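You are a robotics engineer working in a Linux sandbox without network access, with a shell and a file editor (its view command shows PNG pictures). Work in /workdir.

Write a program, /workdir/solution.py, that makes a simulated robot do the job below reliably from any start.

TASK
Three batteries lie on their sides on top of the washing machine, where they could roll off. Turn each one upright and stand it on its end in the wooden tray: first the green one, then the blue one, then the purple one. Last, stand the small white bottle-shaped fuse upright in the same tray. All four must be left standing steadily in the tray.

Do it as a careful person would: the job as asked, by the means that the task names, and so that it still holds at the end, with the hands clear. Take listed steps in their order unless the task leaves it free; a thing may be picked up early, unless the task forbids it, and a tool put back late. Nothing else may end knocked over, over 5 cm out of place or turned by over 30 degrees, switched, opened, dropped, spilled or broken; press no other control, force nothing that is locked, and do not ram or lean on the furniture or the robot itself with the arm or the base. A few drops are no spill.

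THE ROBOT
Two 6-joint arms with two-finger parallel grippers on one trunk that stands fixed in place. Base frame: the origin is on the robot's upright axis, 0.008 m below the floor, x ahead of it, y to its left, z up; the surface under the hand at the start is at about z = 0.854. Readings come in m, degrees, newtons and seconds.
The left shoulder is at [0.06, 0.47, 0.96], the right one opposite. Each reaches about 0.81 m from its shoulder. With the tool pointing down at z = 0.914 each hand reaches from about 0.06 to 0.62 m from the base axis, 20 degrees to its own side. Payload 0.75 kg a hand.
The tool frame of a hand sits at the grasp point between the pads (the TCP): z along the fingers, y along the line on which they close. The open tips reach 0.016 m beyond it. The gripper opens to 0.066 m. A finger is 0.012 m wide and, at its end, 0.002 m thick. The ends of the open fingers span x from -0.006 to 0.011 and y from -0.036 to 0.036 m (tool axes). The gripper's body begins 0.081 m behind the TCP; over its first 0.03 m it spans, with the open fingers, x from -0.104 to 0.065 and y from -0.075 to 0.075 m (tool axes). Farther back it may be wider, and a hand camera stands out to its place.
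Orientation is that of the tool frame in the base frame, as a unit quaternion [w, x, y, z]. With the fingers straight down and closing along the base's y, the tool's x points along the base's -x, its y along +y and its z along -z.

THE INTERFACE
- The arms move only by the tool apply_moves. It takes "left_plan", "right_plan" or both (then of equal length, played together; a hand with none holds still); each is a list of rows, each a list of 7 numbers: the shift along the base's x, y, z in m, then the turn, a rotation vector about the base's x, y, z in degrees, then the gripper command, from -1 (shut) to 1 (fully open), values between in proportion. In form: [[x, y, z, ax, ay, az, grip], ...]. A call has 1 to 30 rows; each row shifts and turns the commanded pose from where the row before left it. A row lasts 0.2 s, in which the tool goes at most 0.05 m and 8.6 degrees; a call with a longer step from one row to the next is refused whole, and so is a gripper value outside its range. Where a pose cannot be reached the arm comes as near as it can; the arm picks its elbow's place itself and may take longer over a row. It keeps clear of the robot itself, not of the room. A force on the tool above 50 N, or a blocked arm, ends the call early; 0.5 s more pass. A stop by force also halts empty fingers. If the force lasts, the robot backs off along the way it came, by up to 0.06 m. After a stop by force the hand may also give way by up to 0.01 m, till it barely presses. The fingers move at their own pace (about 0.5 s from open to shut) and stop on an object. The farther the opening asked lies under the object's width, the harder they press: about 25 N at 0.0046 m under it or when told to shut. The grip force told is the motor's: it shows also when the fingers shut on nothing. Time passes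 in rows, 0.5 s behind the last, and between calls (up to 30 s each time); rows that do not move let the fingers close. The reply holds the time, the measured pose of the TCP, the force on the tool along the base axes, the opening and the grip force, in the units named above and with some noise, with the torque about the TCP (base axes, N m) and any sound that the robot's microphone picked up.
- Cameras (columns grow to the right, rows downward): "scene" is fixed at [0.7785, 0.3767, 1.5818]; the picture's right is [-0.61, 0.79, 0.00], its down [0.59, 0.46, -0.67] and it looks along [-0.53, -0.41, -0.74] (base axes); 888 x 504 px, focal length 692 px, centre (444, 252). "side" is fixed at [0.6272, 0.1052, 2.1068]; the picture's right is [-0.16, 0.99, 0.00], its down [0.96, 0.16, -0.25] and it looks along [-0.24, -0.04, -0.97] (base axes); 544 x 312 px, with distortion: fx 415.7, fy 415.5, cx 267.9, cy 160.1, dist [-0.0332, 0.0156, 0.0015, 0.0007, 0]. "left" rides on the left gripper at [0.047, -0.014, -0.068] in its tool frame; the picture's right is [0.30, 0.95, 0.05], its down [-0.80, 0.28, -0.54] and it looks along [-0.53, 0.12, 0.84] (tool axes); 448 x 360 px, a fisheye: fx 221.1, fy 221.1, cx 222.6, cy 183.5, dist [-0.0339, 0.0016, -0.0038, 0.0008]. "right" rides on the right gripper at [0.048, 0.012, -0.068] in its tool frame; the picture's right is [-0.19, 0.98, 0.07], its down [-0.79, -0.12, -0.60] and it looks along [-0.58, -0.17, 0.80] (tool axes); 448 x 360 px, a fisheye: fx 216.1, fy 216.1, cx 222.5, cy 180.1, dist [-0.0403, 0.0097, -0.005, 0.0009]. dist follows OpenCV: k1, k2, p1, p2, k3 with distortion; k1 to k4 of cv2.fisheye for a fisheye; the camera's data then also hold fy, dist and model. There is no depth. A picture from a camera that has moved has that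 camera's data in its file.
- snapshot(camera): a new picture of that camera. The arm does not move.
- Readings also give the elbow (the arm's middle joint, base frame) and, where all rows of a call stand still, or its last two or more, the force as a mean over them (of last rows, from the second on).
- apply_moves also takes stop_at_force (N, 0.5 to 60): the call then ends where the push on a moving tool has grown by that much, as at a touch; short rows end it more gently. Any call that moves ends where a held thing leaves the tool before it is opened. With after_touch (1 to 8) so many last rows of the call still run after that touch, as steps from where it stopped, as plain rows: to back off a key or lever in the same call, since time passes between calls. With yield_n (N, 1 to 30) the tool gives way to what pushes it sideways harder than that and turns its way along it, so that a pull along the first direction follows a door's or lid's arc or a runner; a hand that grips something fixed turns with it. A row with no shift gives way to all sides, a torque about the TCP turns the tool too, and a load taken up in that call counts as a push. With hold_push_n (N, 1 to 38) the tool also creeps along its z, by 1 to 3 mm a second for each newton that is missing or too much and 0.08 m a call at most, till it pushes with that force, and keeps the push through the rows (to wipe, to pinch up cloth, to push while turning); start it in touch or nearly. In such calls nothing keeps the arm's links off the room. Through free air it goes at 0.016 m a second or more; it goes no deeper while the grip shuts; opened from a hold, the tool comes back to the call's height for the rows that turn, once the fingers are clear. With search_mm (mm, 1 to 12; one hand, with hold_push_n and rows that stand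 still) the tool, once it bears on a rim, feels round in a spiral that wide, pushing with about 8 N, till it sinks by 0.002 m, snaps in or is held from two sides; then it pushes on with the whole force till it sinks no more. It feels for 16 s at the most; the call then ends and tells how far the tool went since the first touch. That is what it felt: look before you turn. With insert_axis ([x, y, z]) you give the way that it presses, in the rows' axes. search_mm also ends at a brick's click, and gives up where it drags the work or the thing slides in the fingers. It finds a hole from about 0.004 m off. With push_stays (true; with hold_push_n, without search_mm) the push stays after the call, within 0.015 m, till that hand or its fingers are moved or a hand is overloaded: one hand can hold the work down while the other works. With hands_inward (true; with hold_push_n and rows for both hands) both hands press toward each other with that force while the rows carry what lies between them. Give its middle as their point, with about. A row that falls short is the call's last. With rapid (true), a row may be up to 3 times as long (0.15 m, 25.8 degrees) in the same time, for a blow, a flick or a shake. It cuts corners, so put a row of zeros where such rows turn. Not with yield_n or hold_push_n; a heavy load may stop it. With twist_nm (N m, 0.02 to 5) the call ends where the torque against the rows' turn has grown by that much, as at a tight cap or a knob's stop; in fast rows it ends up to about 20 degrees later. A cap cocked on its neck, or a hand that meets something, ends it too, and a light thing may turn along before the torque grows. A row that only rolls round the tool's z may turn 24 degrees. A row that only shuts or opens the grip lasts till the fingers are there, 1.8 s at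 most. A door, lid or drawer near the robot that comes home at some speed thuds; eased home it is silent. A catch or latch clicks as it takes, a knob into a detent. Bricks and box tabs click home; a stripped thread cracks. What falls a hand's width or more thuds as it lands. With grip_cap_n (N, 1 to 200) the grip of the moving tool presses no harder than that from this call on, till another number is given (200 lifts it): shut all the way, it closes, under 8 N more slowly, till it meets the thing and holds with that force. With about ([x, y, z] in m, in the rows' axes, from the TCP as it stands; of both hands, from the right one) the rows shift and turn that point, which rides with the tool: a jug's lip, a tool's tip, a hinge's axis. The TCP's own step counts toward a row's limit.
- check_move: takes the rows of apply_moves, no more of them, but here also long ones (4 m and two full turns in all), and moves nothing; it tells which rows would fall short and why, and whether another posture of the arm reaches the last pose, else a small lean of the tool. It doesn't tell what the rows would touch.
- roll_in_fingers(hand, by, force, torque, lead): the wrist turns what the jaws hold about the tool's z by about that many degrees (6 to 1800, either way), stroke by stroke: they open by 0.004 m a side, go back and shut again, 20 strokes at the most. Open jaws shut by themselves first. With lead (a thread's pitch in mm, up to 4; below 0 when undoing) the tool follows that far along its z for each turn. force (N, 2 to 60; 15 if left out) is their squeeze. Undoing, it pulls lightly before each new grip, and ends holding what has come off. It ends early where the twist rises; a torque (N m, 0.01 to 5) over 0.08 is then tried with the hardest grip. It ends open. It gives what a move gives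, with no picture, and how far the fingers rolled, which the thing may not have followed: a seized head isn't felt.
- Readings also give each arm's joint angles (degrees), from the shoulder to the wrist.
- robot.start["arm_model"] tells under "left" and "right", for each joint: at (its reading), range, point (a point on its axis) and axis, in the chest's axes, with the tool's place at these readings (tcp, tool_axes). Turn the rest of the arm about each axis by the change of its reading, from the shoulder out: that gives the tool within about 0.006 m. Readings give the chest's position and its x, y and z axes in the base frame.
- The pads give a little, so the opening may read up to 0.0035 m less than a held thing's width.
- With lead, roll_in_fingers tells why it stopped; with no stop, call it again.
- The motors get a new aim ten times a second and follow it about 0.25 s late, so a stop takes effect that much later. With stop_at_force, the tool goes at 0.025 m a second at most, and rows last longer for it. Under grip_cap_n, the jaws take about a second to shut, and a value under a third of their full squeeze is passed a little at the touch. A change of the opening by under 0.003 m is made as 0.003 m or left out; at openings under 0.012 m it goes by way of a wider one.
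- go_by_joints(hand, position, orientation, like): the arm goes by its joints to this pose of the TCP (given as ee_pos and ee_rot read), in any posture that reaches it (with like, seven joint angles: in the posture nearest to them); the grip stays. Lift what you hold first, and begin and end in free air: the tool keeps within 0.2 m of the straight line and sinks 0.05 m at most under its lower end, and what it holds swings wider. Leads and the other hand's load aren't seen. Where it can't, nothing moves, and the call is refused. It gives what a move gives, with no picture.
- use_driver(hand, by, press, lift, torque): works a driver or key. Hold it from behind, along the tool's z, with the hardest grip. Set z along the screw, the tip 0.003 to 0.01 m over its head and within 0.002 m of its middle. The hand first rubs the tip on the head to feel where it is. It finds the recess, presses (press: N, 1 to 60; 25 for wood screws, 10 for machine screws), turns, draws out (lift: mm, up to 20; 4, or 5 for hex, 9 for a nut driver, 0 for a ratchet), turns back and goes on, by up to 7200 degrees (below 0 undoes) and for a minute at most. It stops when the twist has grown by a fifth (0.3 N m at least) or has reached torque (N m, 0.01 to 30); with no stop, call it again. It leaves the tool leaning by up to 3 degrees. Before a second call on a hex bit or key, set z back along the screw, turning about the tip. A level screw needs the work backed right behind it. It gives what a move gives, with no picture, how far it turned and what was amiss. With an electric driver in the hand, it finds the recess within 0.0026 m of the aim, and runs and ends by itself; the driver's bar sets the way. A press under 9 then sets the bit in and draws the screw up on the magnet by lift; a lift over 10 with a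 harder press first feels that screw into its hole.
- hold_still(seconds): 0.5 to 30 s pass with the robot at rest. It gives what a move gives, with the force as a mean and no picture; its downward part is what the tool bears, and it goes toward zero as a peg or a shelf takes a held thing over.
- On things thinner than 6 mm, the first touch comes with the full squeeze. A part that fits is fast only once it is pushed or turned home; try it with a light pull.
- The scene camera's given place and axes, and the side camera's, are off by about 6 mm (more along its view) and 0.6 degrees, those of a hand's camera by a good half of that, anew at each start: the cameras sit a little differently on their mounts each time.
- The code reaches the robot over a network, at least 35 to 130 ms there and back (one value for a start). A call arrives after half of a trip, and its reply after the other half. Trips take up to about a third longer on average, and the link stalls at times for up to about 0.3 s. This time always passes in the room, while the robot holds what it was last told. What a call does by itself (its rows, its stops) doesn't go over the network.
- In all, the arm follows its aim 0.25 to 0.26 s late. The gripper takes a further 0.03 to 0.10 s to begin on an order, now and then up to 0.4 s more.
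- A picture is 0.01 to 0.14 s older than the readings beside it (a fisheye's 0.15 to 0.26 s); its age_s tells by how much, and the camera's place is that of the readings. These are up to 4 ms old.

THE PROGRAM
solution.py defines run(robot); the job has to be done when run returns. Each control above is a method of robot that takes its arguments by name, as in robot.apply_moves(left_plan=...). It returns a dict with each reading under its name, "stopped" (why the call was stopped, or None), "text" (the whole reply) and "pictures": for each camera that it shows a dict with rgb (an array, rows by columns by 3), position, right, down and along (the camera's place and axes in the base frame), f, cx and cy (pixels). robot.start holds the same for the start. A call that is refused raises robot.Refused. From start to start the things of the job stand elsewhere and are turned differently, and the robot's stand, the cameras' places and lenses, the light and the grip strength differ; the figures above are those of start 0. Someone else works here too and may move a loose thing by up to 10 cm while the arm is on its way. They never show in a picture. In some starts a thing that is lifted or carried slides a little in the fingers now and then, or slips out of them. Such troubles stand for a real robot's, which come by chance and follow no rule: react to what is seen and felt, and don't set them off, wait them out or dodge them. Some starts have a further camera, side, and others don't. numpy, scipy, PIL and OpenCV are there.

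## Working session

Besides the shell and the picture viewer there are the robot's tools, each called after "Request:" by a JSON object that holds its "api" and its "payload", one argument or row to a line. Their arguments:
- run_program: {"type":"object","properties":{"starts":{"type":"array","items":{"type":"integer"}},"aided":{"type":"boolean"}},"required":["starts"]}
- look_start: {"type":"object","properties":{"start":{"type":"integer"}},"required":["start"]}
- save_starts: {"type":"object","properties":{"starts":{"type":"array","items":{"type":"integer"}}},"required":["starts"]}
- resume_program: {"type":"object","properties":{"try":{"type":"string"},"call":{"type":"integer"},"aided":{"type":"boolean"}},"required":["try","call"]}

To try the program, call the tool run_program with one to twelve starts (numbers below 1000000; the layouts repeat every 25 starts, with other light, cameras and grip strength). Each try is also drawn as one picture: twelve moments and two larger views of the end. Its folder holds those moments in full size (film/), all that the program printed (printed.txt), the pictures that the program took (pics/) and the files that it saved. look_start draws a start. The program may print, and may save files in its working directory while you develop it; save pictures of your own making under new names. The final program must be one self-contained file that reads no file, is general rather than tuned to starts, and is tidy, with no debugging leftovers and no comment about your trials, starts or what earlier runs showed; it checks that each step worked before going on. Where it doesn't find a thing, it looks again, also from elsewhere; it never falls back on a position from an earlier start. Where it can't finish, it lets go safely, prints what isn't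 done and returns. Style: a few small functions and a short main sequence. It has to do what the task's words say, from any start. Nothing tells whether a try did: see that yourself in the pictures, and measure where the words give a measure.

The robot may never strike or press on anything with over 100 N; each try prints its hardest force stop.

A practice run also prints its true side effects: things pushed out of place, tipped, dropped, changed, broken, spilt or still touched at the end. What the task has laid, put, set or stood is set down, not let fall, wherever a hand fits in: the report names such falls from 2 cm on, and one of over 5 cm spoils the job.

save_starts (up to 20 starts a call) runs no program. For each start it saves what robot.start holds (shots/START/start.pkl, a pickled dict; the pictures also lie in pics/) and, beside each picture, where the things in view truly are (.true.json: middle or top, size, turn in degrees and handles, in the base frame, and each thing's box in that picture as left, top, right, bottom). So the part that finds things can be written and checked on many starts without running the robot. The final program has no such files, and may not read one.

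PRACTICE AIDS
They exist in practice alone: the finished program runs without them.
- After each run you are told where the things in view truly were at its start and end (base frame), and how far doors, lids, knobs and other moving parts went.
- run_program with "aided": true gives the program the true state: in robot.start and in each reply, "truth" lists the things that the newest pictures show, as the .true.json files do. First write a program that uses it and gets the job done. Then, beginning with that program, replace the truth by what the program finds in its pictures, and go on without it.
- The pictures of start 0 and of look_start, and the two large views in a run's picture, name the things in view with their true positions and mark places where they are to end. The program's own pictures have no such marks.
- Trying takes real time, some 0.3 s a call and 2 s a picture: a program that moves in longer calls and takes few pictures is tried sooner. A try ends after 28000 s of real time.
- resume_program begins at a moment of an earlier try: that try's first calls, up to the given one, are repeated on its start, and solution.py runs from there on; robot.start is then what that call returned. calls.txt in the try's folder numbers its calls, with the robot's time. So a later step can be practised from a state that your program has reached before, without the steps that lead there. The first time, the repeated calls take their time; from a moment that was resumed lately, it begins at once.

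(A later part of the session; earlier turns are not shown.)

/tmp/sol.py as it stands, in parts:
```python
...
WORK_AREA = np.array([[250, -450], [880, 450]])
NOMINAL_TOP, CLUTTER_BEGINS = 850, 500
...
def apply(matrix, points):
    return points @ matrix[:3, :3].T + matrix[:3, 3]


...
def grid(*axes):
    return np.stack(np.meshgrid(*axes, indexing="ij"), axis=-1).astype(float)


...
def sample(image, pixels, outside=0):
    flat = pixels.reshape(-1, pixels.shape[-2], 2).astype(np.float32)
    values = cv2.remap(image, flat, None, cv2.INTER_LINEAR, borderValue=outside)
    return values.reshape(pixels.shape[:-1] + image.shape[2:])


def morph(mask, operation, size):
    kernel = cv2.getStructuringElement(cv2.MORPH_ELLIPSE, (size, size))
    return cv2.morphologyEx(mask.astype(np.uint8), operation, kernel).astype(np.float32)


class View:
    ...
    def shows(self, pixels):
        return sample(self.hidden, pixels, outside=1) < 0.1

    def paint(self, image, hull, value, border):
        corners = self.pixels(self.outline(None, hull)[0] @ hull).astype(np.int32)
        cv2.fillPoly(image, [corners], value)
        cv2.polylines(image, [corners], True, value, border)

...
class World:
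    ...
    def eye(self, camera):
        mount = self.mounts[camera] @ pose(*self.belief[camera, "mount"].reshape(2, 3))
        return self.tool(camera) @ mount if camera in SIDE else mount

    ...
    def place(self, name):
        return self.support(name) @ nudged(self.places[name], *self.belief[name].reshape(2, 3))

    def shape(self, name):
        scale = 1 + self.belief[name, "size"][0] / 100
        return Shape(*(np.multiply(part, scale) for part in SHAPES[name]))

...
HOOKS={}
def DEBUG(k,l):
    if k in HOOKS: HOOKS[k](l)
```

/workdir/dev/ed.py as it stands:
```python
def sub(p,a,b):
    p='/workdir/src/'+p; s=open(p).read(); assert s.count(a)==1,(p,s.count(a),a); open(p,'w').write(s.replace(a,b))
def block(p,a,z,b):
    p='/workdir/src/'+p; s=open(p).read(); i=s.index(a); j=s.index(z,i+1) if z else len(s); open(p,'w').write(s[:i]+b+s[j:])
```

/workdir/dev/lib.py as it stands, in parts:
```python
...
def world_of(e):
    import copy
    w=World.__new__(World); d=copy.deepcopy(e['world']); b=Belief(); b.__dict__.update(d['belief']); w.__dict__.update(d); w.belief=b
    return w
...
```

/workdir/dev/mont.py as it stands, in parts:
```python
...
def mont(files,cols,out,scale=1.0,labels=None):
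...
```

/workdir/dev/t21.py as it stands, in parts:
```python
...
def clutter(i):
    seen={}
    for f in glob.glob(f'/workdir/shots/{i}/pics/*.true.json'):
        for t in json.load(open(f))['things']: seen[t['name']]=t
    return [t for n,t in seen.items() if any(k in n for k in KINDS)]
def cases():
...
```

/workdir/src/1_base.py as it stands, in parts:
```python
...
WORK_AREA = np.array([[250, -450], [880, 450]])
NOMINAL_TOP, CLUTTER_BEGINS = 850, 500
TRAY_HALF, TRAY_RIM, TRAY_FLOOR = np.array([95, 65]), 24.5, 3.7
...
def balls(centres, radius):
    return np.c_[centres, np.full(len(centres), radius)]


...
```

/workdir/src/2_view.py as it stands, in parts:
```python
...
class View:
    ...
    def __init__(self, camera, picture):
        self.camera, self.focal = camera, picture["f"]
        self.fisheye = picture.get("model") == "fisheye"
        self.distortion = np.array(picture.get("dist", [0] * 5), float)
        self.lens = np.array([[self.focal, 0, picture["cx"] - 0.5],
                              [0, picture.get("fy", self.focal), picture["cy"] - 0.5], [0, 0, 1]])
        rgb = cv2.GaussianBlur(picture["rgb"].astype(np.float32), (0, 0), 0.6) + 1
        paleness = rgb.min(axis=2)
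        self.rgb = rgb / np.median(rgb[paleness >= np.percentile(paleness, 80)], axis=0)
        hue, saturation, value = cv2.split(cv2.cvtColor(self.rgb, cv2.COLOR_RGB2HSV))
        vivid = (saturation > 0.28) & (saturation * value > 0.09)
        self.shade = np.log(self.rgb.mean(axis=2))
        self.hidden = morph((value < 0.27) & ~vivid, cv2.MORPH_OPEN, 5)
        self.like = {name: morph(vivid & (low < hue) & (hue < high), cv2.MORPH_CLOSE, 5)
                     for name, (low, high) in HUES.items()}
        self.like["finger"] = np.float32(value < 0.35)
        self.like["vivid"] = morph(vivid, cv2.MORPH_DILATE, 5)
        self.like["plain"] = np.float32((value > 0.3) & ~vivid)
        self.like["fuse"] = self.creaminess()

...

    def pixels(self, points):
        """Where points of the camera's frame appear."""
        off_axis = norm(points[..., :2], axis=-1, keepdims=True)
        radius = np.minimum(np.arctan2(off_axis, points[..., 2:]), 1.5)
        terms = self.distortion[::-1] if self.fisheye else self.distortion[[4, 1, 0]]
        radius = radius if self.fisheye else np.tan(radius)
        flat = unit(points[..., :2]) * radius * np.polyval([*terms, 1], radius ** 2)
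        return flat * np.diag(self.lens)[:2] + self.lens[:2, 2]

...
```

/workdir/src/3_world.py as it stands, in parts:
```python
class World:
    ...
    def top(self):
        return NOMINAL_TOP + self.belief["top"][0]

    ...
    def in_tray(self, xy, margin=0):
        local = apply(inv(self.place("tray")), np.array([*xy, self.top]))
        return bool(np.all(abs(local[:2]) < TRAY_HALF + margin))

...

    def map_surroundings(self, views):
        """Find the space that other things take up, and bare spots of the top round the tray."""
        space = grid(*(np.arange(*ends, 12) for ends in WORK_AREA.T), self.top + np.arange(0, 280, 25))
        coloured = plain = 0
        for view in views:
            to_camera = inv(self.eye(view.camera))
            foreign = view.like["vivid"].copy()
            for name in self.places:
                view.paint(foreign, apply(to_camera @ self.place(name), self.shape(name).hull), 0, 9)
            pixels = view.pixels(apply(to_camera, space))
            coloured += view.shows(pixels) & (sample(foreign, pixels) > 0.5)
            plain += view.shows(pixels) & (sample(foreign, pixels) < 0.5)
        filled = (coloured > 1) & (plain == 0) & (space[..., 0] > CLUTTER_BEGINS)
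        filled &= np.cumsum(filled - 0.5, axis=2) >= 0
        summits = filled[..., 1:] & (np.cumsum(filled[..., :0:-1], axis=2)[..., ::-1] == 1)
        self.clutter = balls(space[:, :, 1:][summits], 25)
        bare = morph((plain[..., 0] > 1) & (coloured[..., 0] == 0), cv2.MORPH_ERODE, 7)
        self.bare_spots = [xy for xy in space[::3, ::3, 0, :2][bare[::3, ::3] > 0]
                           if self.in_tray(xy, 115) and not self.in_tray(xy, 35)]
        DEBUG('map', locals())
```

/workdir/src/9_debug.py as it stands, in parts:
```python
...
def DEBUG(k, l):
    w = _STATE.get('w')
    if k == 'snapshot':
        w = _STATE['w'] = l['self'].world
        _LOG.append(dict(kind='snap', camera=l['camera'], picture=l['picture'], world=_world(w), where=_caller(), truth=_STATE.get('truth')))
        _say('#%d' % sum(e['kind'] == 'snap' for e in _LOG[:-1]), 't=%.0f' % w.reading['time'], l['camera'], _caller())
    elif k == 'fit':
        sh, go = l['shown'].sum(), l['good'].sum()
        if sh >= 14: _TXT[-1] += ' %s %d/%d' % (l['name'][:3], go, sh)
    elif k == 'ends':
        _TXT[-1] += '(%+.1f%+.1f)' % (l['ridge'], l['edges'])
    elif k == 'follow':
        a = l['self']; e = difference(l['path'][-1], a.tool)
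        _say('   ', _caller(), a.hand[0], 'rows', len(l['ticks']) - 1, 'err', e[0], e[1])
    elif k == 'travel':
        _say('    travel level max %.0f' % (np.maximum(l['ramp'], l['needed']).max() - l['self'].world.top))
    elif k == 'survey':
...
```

View /workdir/pics/a.png

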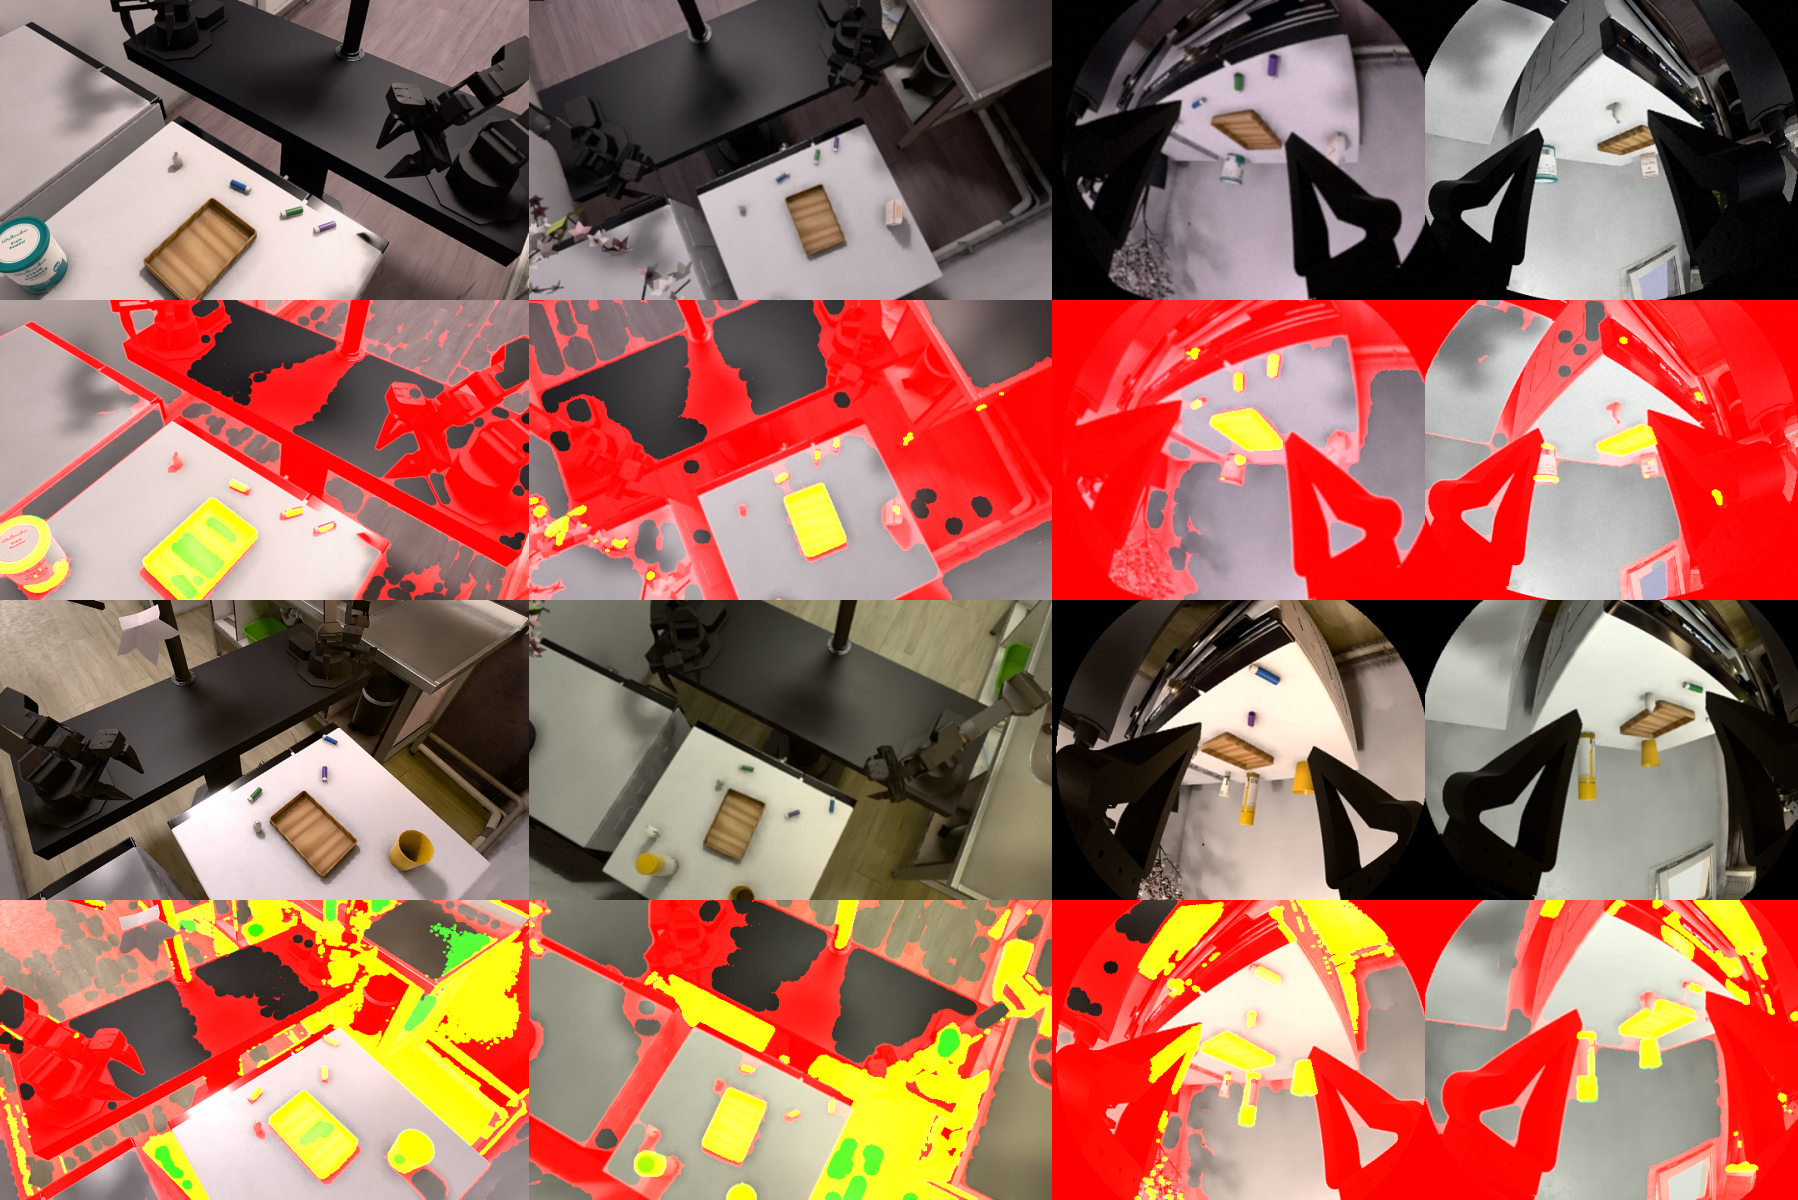

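```bash
cd /workdir/dev && cat > t23.py <<'E'
from t21 import *
def newmap(self, views):
    space = grid(*(np.arange(*ends, 12) for ends in WORK_AREA.T), self.top + np.arange(0, 280, 25))
    busy = smooth = 0
    for view in views:
        to_camera = inv(self.eye(view.camera))
        foreign = np.maximum(view.like["vivid"], morph(np.hypot(*np.gradient(view.shade)) > 0.035, cv2.MORPH_CLOSE, 15))
        for name in self.places:
            view.paint(foreign, apply(to_camera @ self.place(name), self.shape(name).hull), 0.5, 15)
        pixels = view.pixels(apply(to_camera, space))
        busy += view.shows(pixels) & (sample(foreign, pixels) > 0.6)
        smooth += view.shows(pixels) & (sample(foreign, pixels) < 0.4)
    bare = morph((smooth[..., 0] > 1) & (busy[..., 0] == 0), cv2.MORPH_OPEN, 3)
    lab,n=ndimage.label(bare); big=lab==1+np.argmax(np.bincount(lab.ravel())[1:])
    hull=np.zeros(bare.shape,np.uint8); cv2.fillPoly(hull,[cv2.convexHull(np.argwhere(big)[:,::-1].astype(np.int32))],1)
    filled = (busy > 1) & (smooth == 0) & (space[..., 0] > CLUTTER_BEGINS)
    filled &= np.cumsum(filled - 0.5, axis=2) >= 0
    H=(filled*np.arange(filled.shape[2])).max(2)
    return space,bare,hull,H
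ims=[];names=[]
for run,i,k,S,e in cases():
    if k!=14: continue
    if sys.argv[1]=='ns': S=[x for x in S if x['camera']!='side']
    w=world_of(e); V=[w.view(x['camera'],x['picture']) for x in S]
    space,bare,hull,H=newmap(w,V)
    im=np.dstack([bare*120,hull*70,np.where(H>0,60+H*17,0)]).astype(np.uint8); im=cv2.resize(im,None,fx=4,fy=4,interpolation=0)
    px=lambda xy:tuple(np.int32((np.array(xy)-WORK_AREA[0])/12*4+2)[::-1].tolist())
    for t in clutter(i):
        p=px(np.array(t['centre'][:2])*1000); cv2.circle(im,p,11,(255,255,255),1)
        d=norm(space[...,0,:2]-np.array(t['centre'][:2])*1000,axis=2)
        cv2.putText(im,'%s %d/%d'%(t['name'].split()[-1][:4],H[d<40].max()*25+25,t['size'][2]*1000),(p[0]-50,p[1]+22),0,.35,(255,255,255))
    cv2.circle(im,px(w.place('tray')[:2,3]),3,(0,255,255),-1)
    ims.append(im); names.append(i)
mont(ims,6,'/workdir/pics/a.png',1,names)
E
python3 t23.py all
```

```text
(no output)
```

View /workdir/pics/a.png

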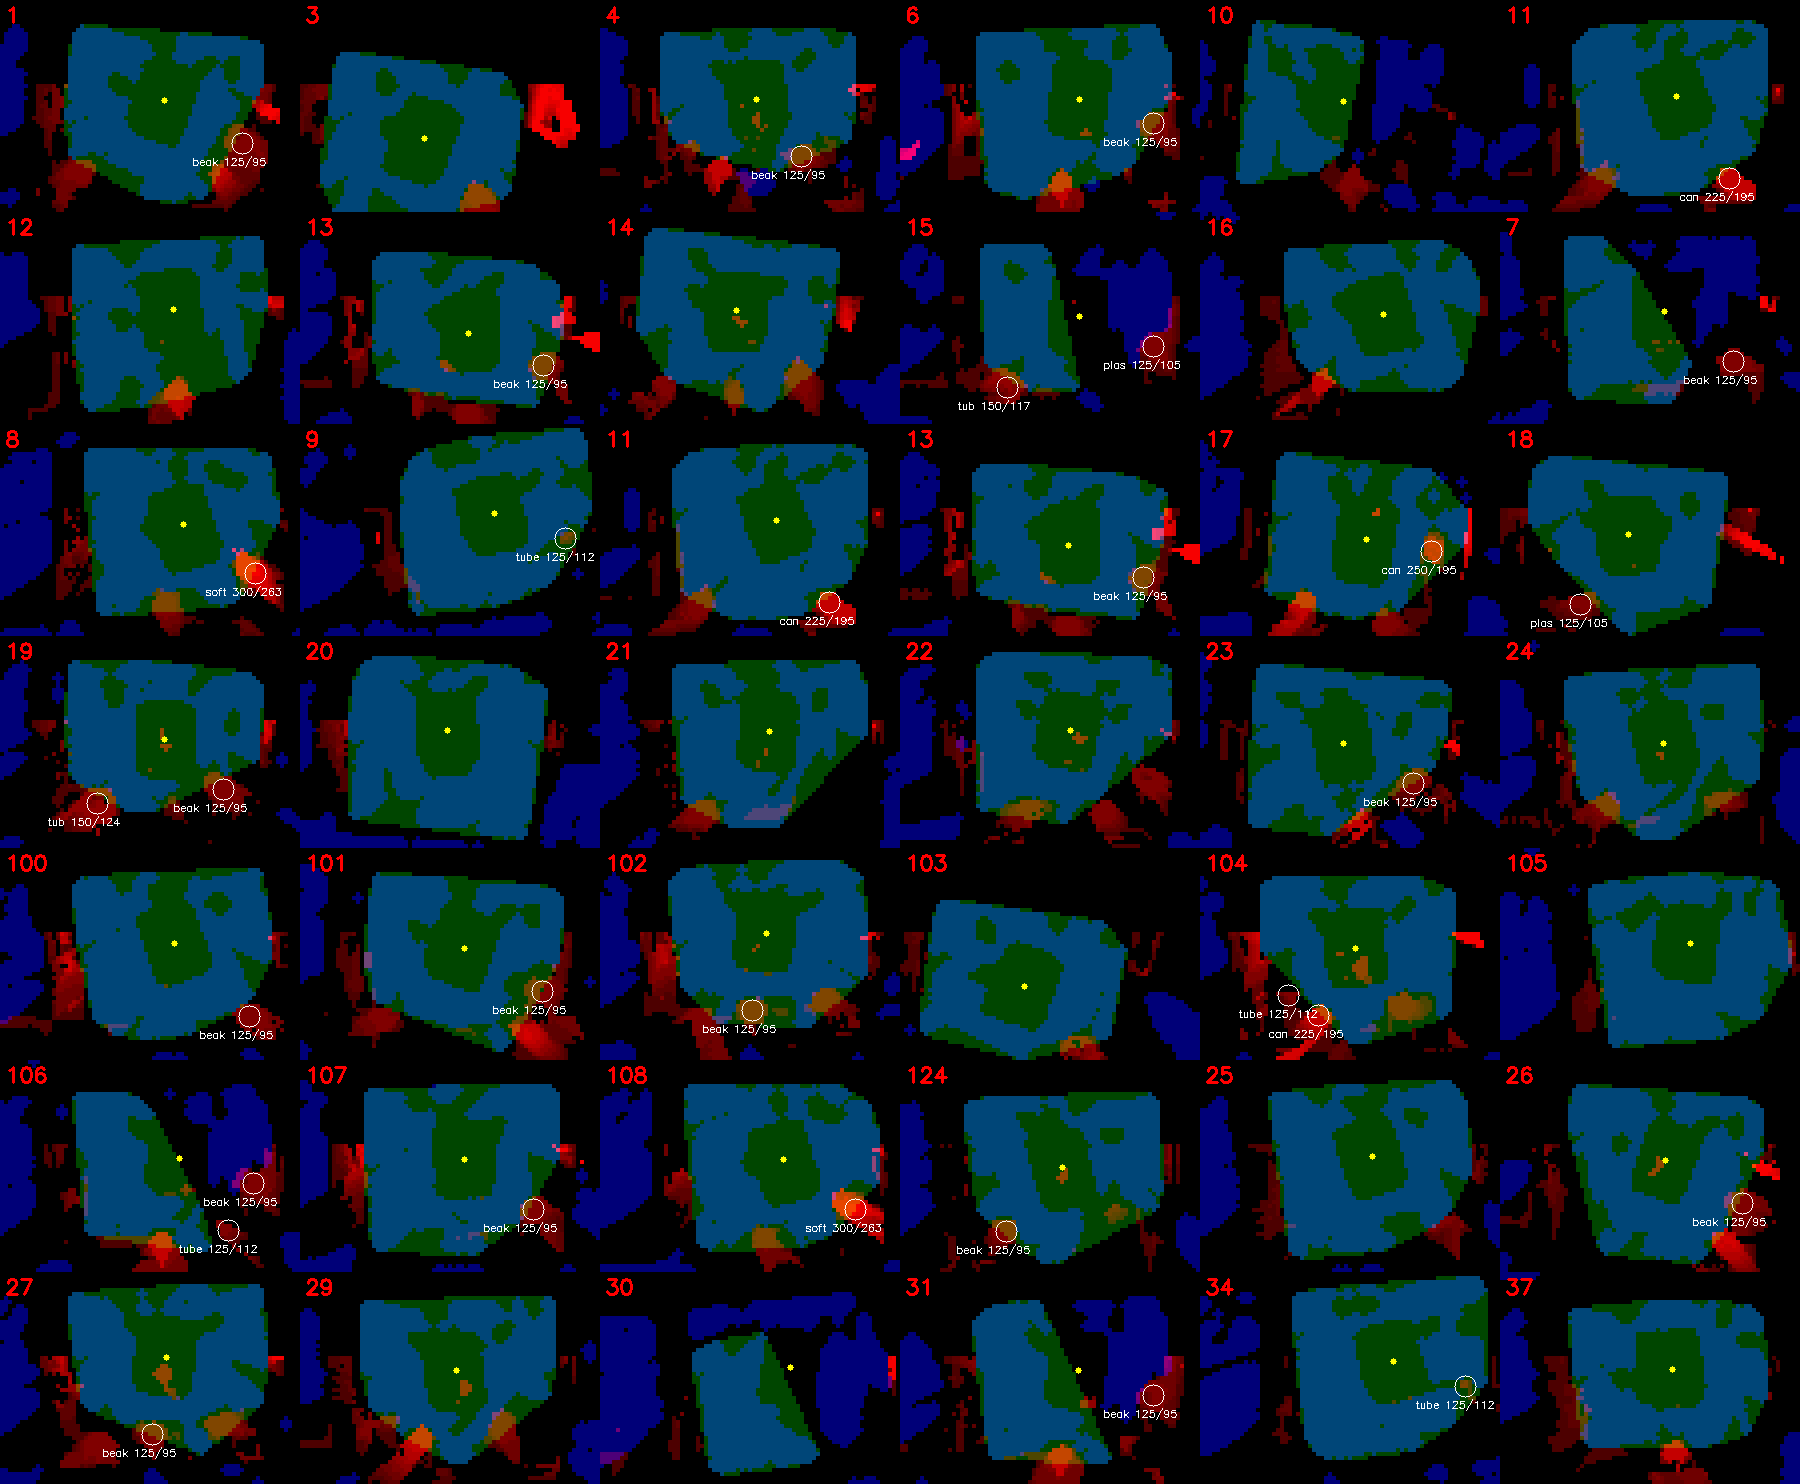

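```bash
cd /workdir/dev && cp -r ../src ../keep/src2 && python3 - <<'E'
from ed import *
block('3_world.py','    def map_surroundings','        DEBUG(\'map\'','''    def map_surroundings(self, views):
        """Find the space that other things on the top take up, and bare spots round the tray."""
        space = grid(*(np.arange(*ends, 12) for ends in WORK_AREA.T), self.top + np.arange(0, 280, 25))
        busy = calm = 0
        for view in views:
            to_camera, foreign = inv(self.eye(view.camera)), view.busyness()
            for name in self.places:
                view.paint(foreign, apply(to_camera @ self.place(name), self.shape(name).hull), 0, 11)
            pixels = view.pixels(apply(to_camera, space))
            busy += view.shows(pixels) & (sample(foreign, pixels) > 0.5)
            calm += view.shows(pixels) & (sample(foreign, pixels) < 0.5)
        bare = morph((calm[..., 0] > 1) & (busy[..., 0] == 0), cv2.MORPH_CLOSE, 5)
        behind_bare_top = np.cumsum(morph(bare, cv2.MORPH_ERODE, 3), axis=0) > 12
        filled = (busy > 1) & (calm == 0) & behind_bare_top[..., None]
        filled &= np.cumsum(filled - 0.5, axis=2) >= 0
        summits = filled[..., 1:] & (np.cumsum(filled[..., :0:-1], axis=2)[..., ::-1] == 1)
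        self.clutter = balls(space[:, :, 1:][summits], 25)
        spots = space[::3, ::3, 0, :2][morph(bare, cv2.MORPH_ERODE, 5)[::3, ::3] > 0]
        self.bare_spots = [xy for xy in spots if self.in_tray(xy, 115) and not self.in_tray(xy, 35)]
''')
sub('2_view.py','''        self.like["vivid"] = morph(vivid, cv2.MORPH_DILATE, 5)
''','''        self.like["vivid"] = morph(vivid, cv2.MORPH_DILATE, 5)
''')
sub('2_view.py','''    def pixels(self, points):''','''    def busyness(self):
        """Pixels that have a colour or lie among edges, unlike those of the bare top."""
        edges = np.hypot(*np.gradient(self.shade)) > 0.035
        return np.maximum(self.like["vivid"], morph(edges, cv2.MORPH_CLOSE, 15))

    def pixels(self, points):''')
sub('1_base.py','NOMINAL_TOP, CLUTTER_BEGINS = 850, 500','NOMINAL_TOP = 850')
E
cat > t23.py <<'E'
from t21 import *
M={}; HOOKS['map']=lambda l:M.update(l)
ims=[];names=[]
for n,(run,i,k,S,e) in enumerate(cases()):
    if (k==14)!=(sys.argv[2]=='a'): continue
    if sys.argv[1]=='ns': S=[x for x in S if x['camera']!='side']
    w=world_of(e); V=[w.view(x['camera'],x['picture']) for x in S]; w.map_surroundings(V)
    space=M['space']; H=(M['filled']*np.arange(M['filled'].shape[2])).max(2)
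    im=np.dstack([M['bare']*120,M['behind_bare_top']*40,np.where(H>0,60+H*17,0)]).astype(np.uint8); im=cv2.resize(im,None,fx=4,fy=4,interpolation=0)
    px=lambda xy:tuple(np.int32((np.array(xy)-WORK_AREA[0])/12*4+2)[::-1].tolist())
    for t in clutter(i):
        p=px(np.array(t['centre'][:2])*1000); cv2.circle(im,p,11,(255,255,255),1)
        d=norm(space[...,0,:2]-np.array(t['centre'][:2])*1000,axis=2)
        cv2.putText(im,'%s %d/%d'%(t['name'].split()[-1][:4],H[d<40].max()*25+25,t['size'][2]*1000),(p[0]-50,p[1]+22),0,.35,(255,255,255))
    for m in w.places: cv2.circle(im,px(w.place(m)[:2,3]),3,(0,255,255),-1)
    for s in w.bare_spots: cv2.circle(im,px(s),1,(0,255,0),-1)
    ims.append(im); names.append('%d %d'%(i,len(w.bare_spots)))
mont(ims,6,'/workdir/pics/a.png',1,names)
E
python3 t23.py all a; cp ../pics/a.png ../pics/b.png; python3 t23.py ns a
```

```text
(no output)
```

View /workdir/pics/b.png

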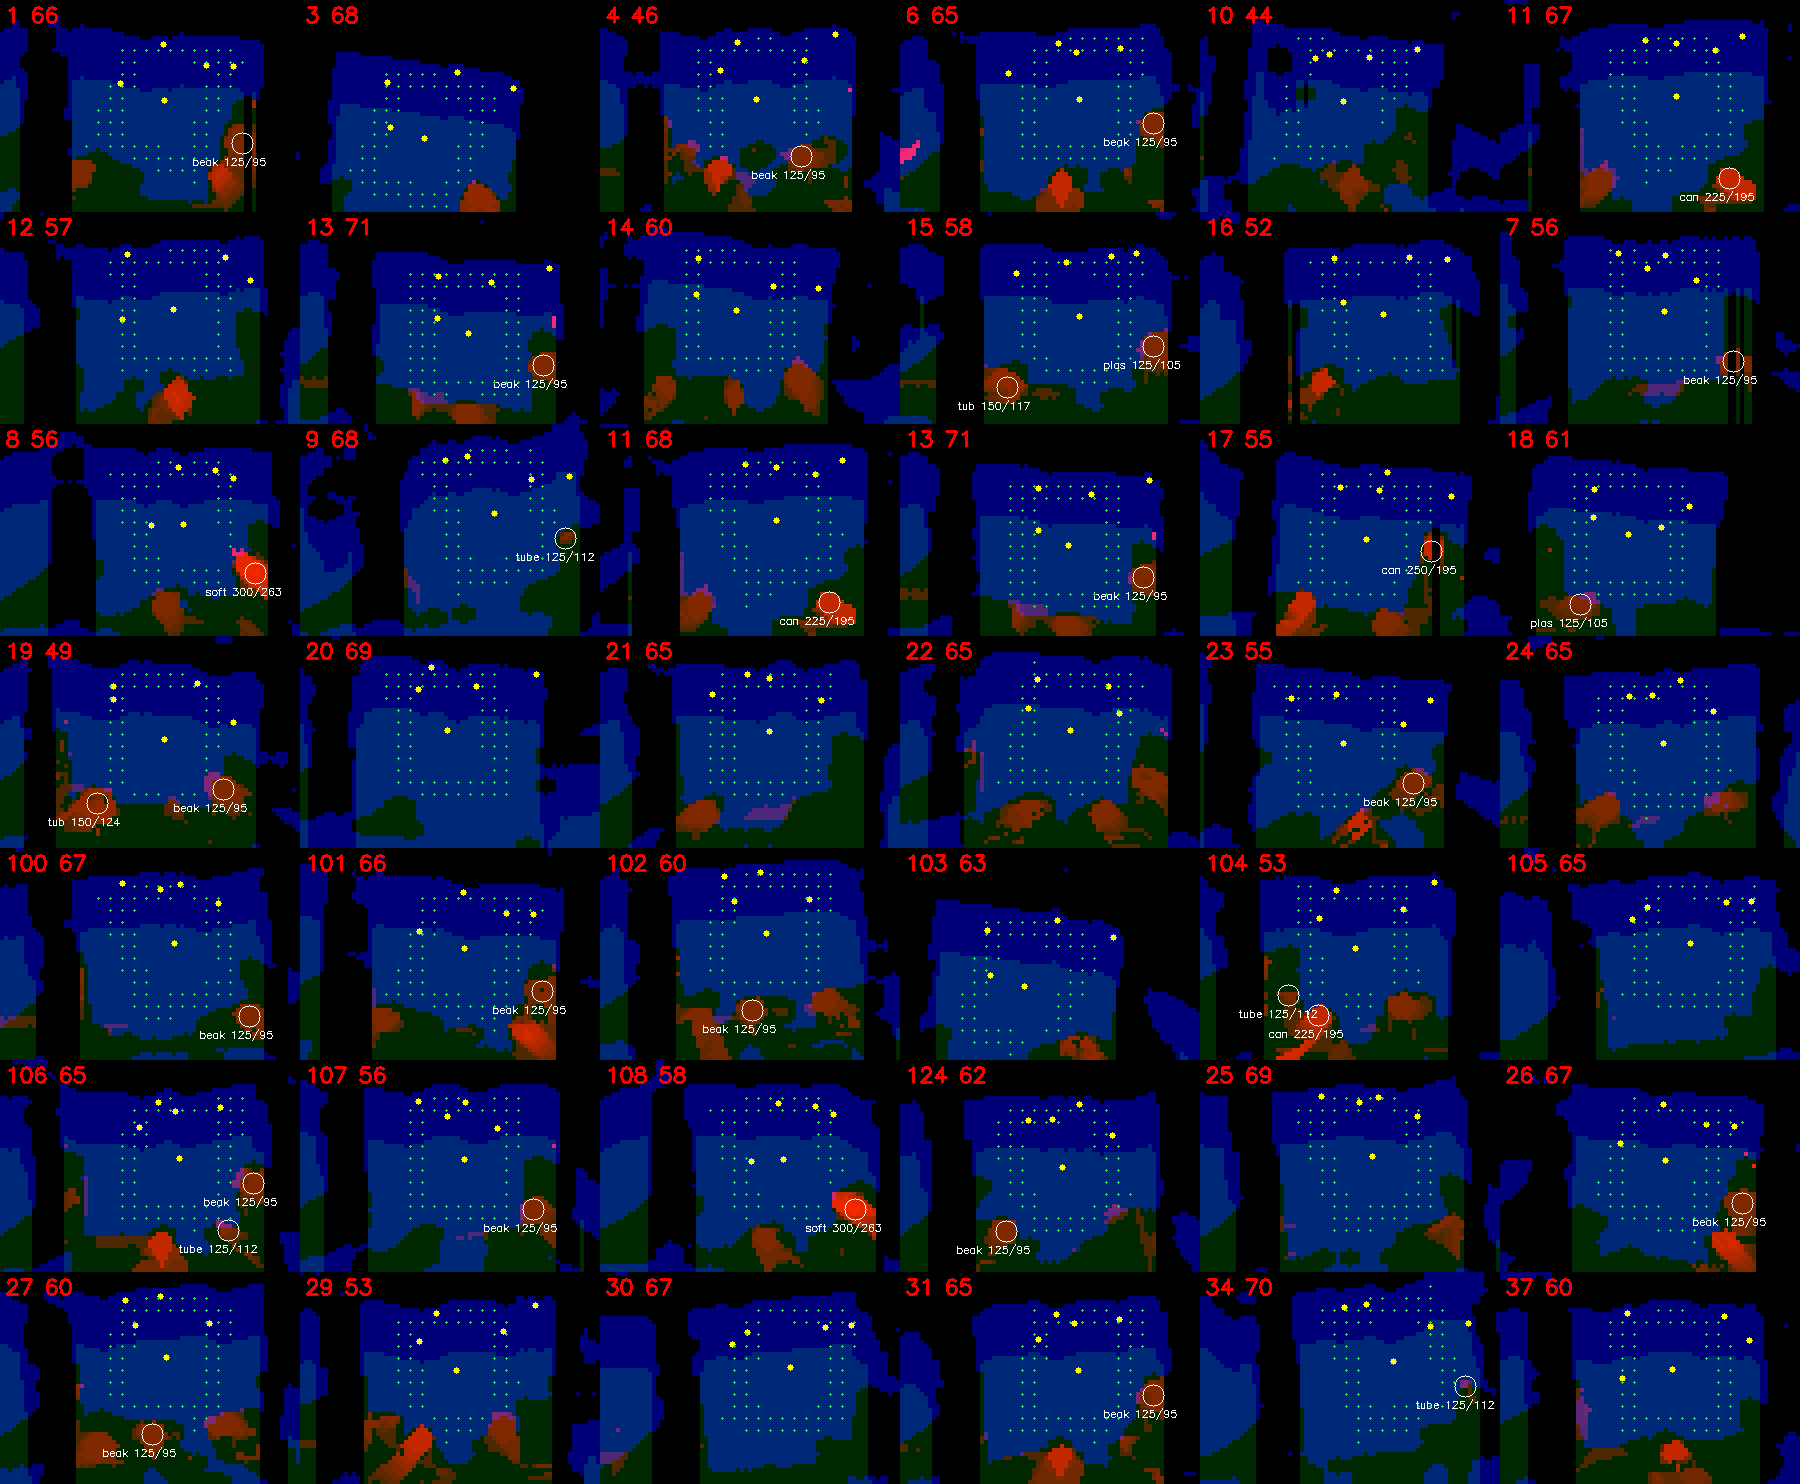

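View /workdir/pics/a.png

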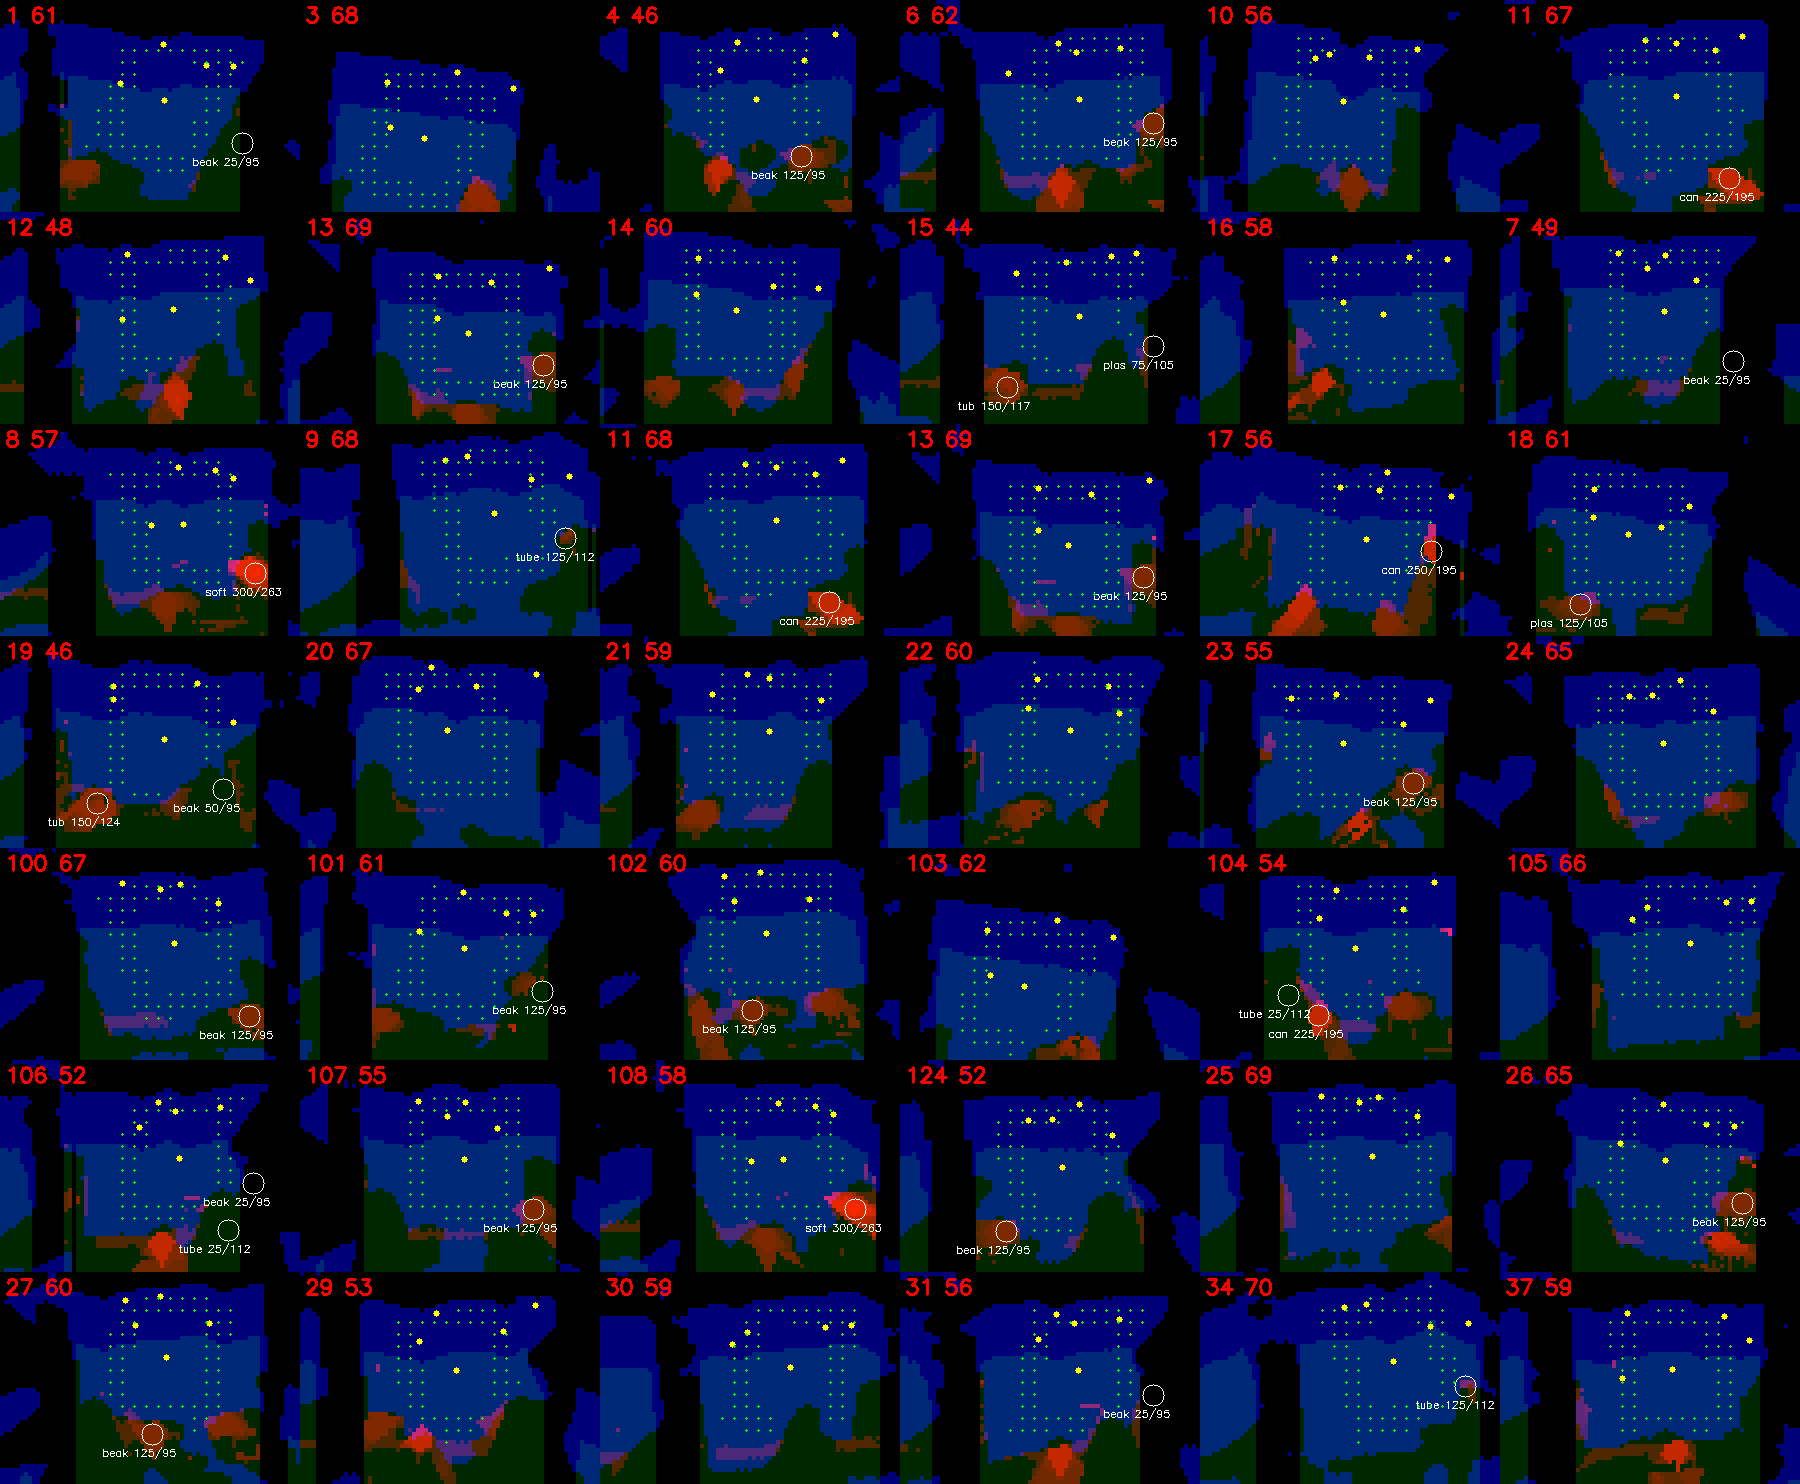

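```bash
cd /workdir/dev && ls ../shots/*/pics/000_side.png | wc -l; ls ../shots | wc -l; python3 - <<'E'
from ed import *
sub('3_world.py','''        bare = morph((calm[..., 0] > 1) & (busy[..., 0] == 0), cv2.MORPH_CLOSE, 5)
        behind_bare_top = np.cumsum(morph(bare, cv2.MORPH_ERODE, 3), axis=0) > 12
''','''        bare = morph((calm[..., 0] > 1) & (busy[..., 0] == 0), cv2.MORPH_CLOSE, 5)
        behind_bare_top = np.cumsum(calm[..., 0] > busy[..., 0], axis=0) > 14
''')
sub('3_world.py','morph(bare, cv2.MORPH_ERODE, 5)','morph(bare, cv2.MORPH_ERODE, 7)')
E
python3 t23.py all b; cp ../pics/a.png ../pics/b.png; python3 t23.py ns a
```

```text
60
60
```

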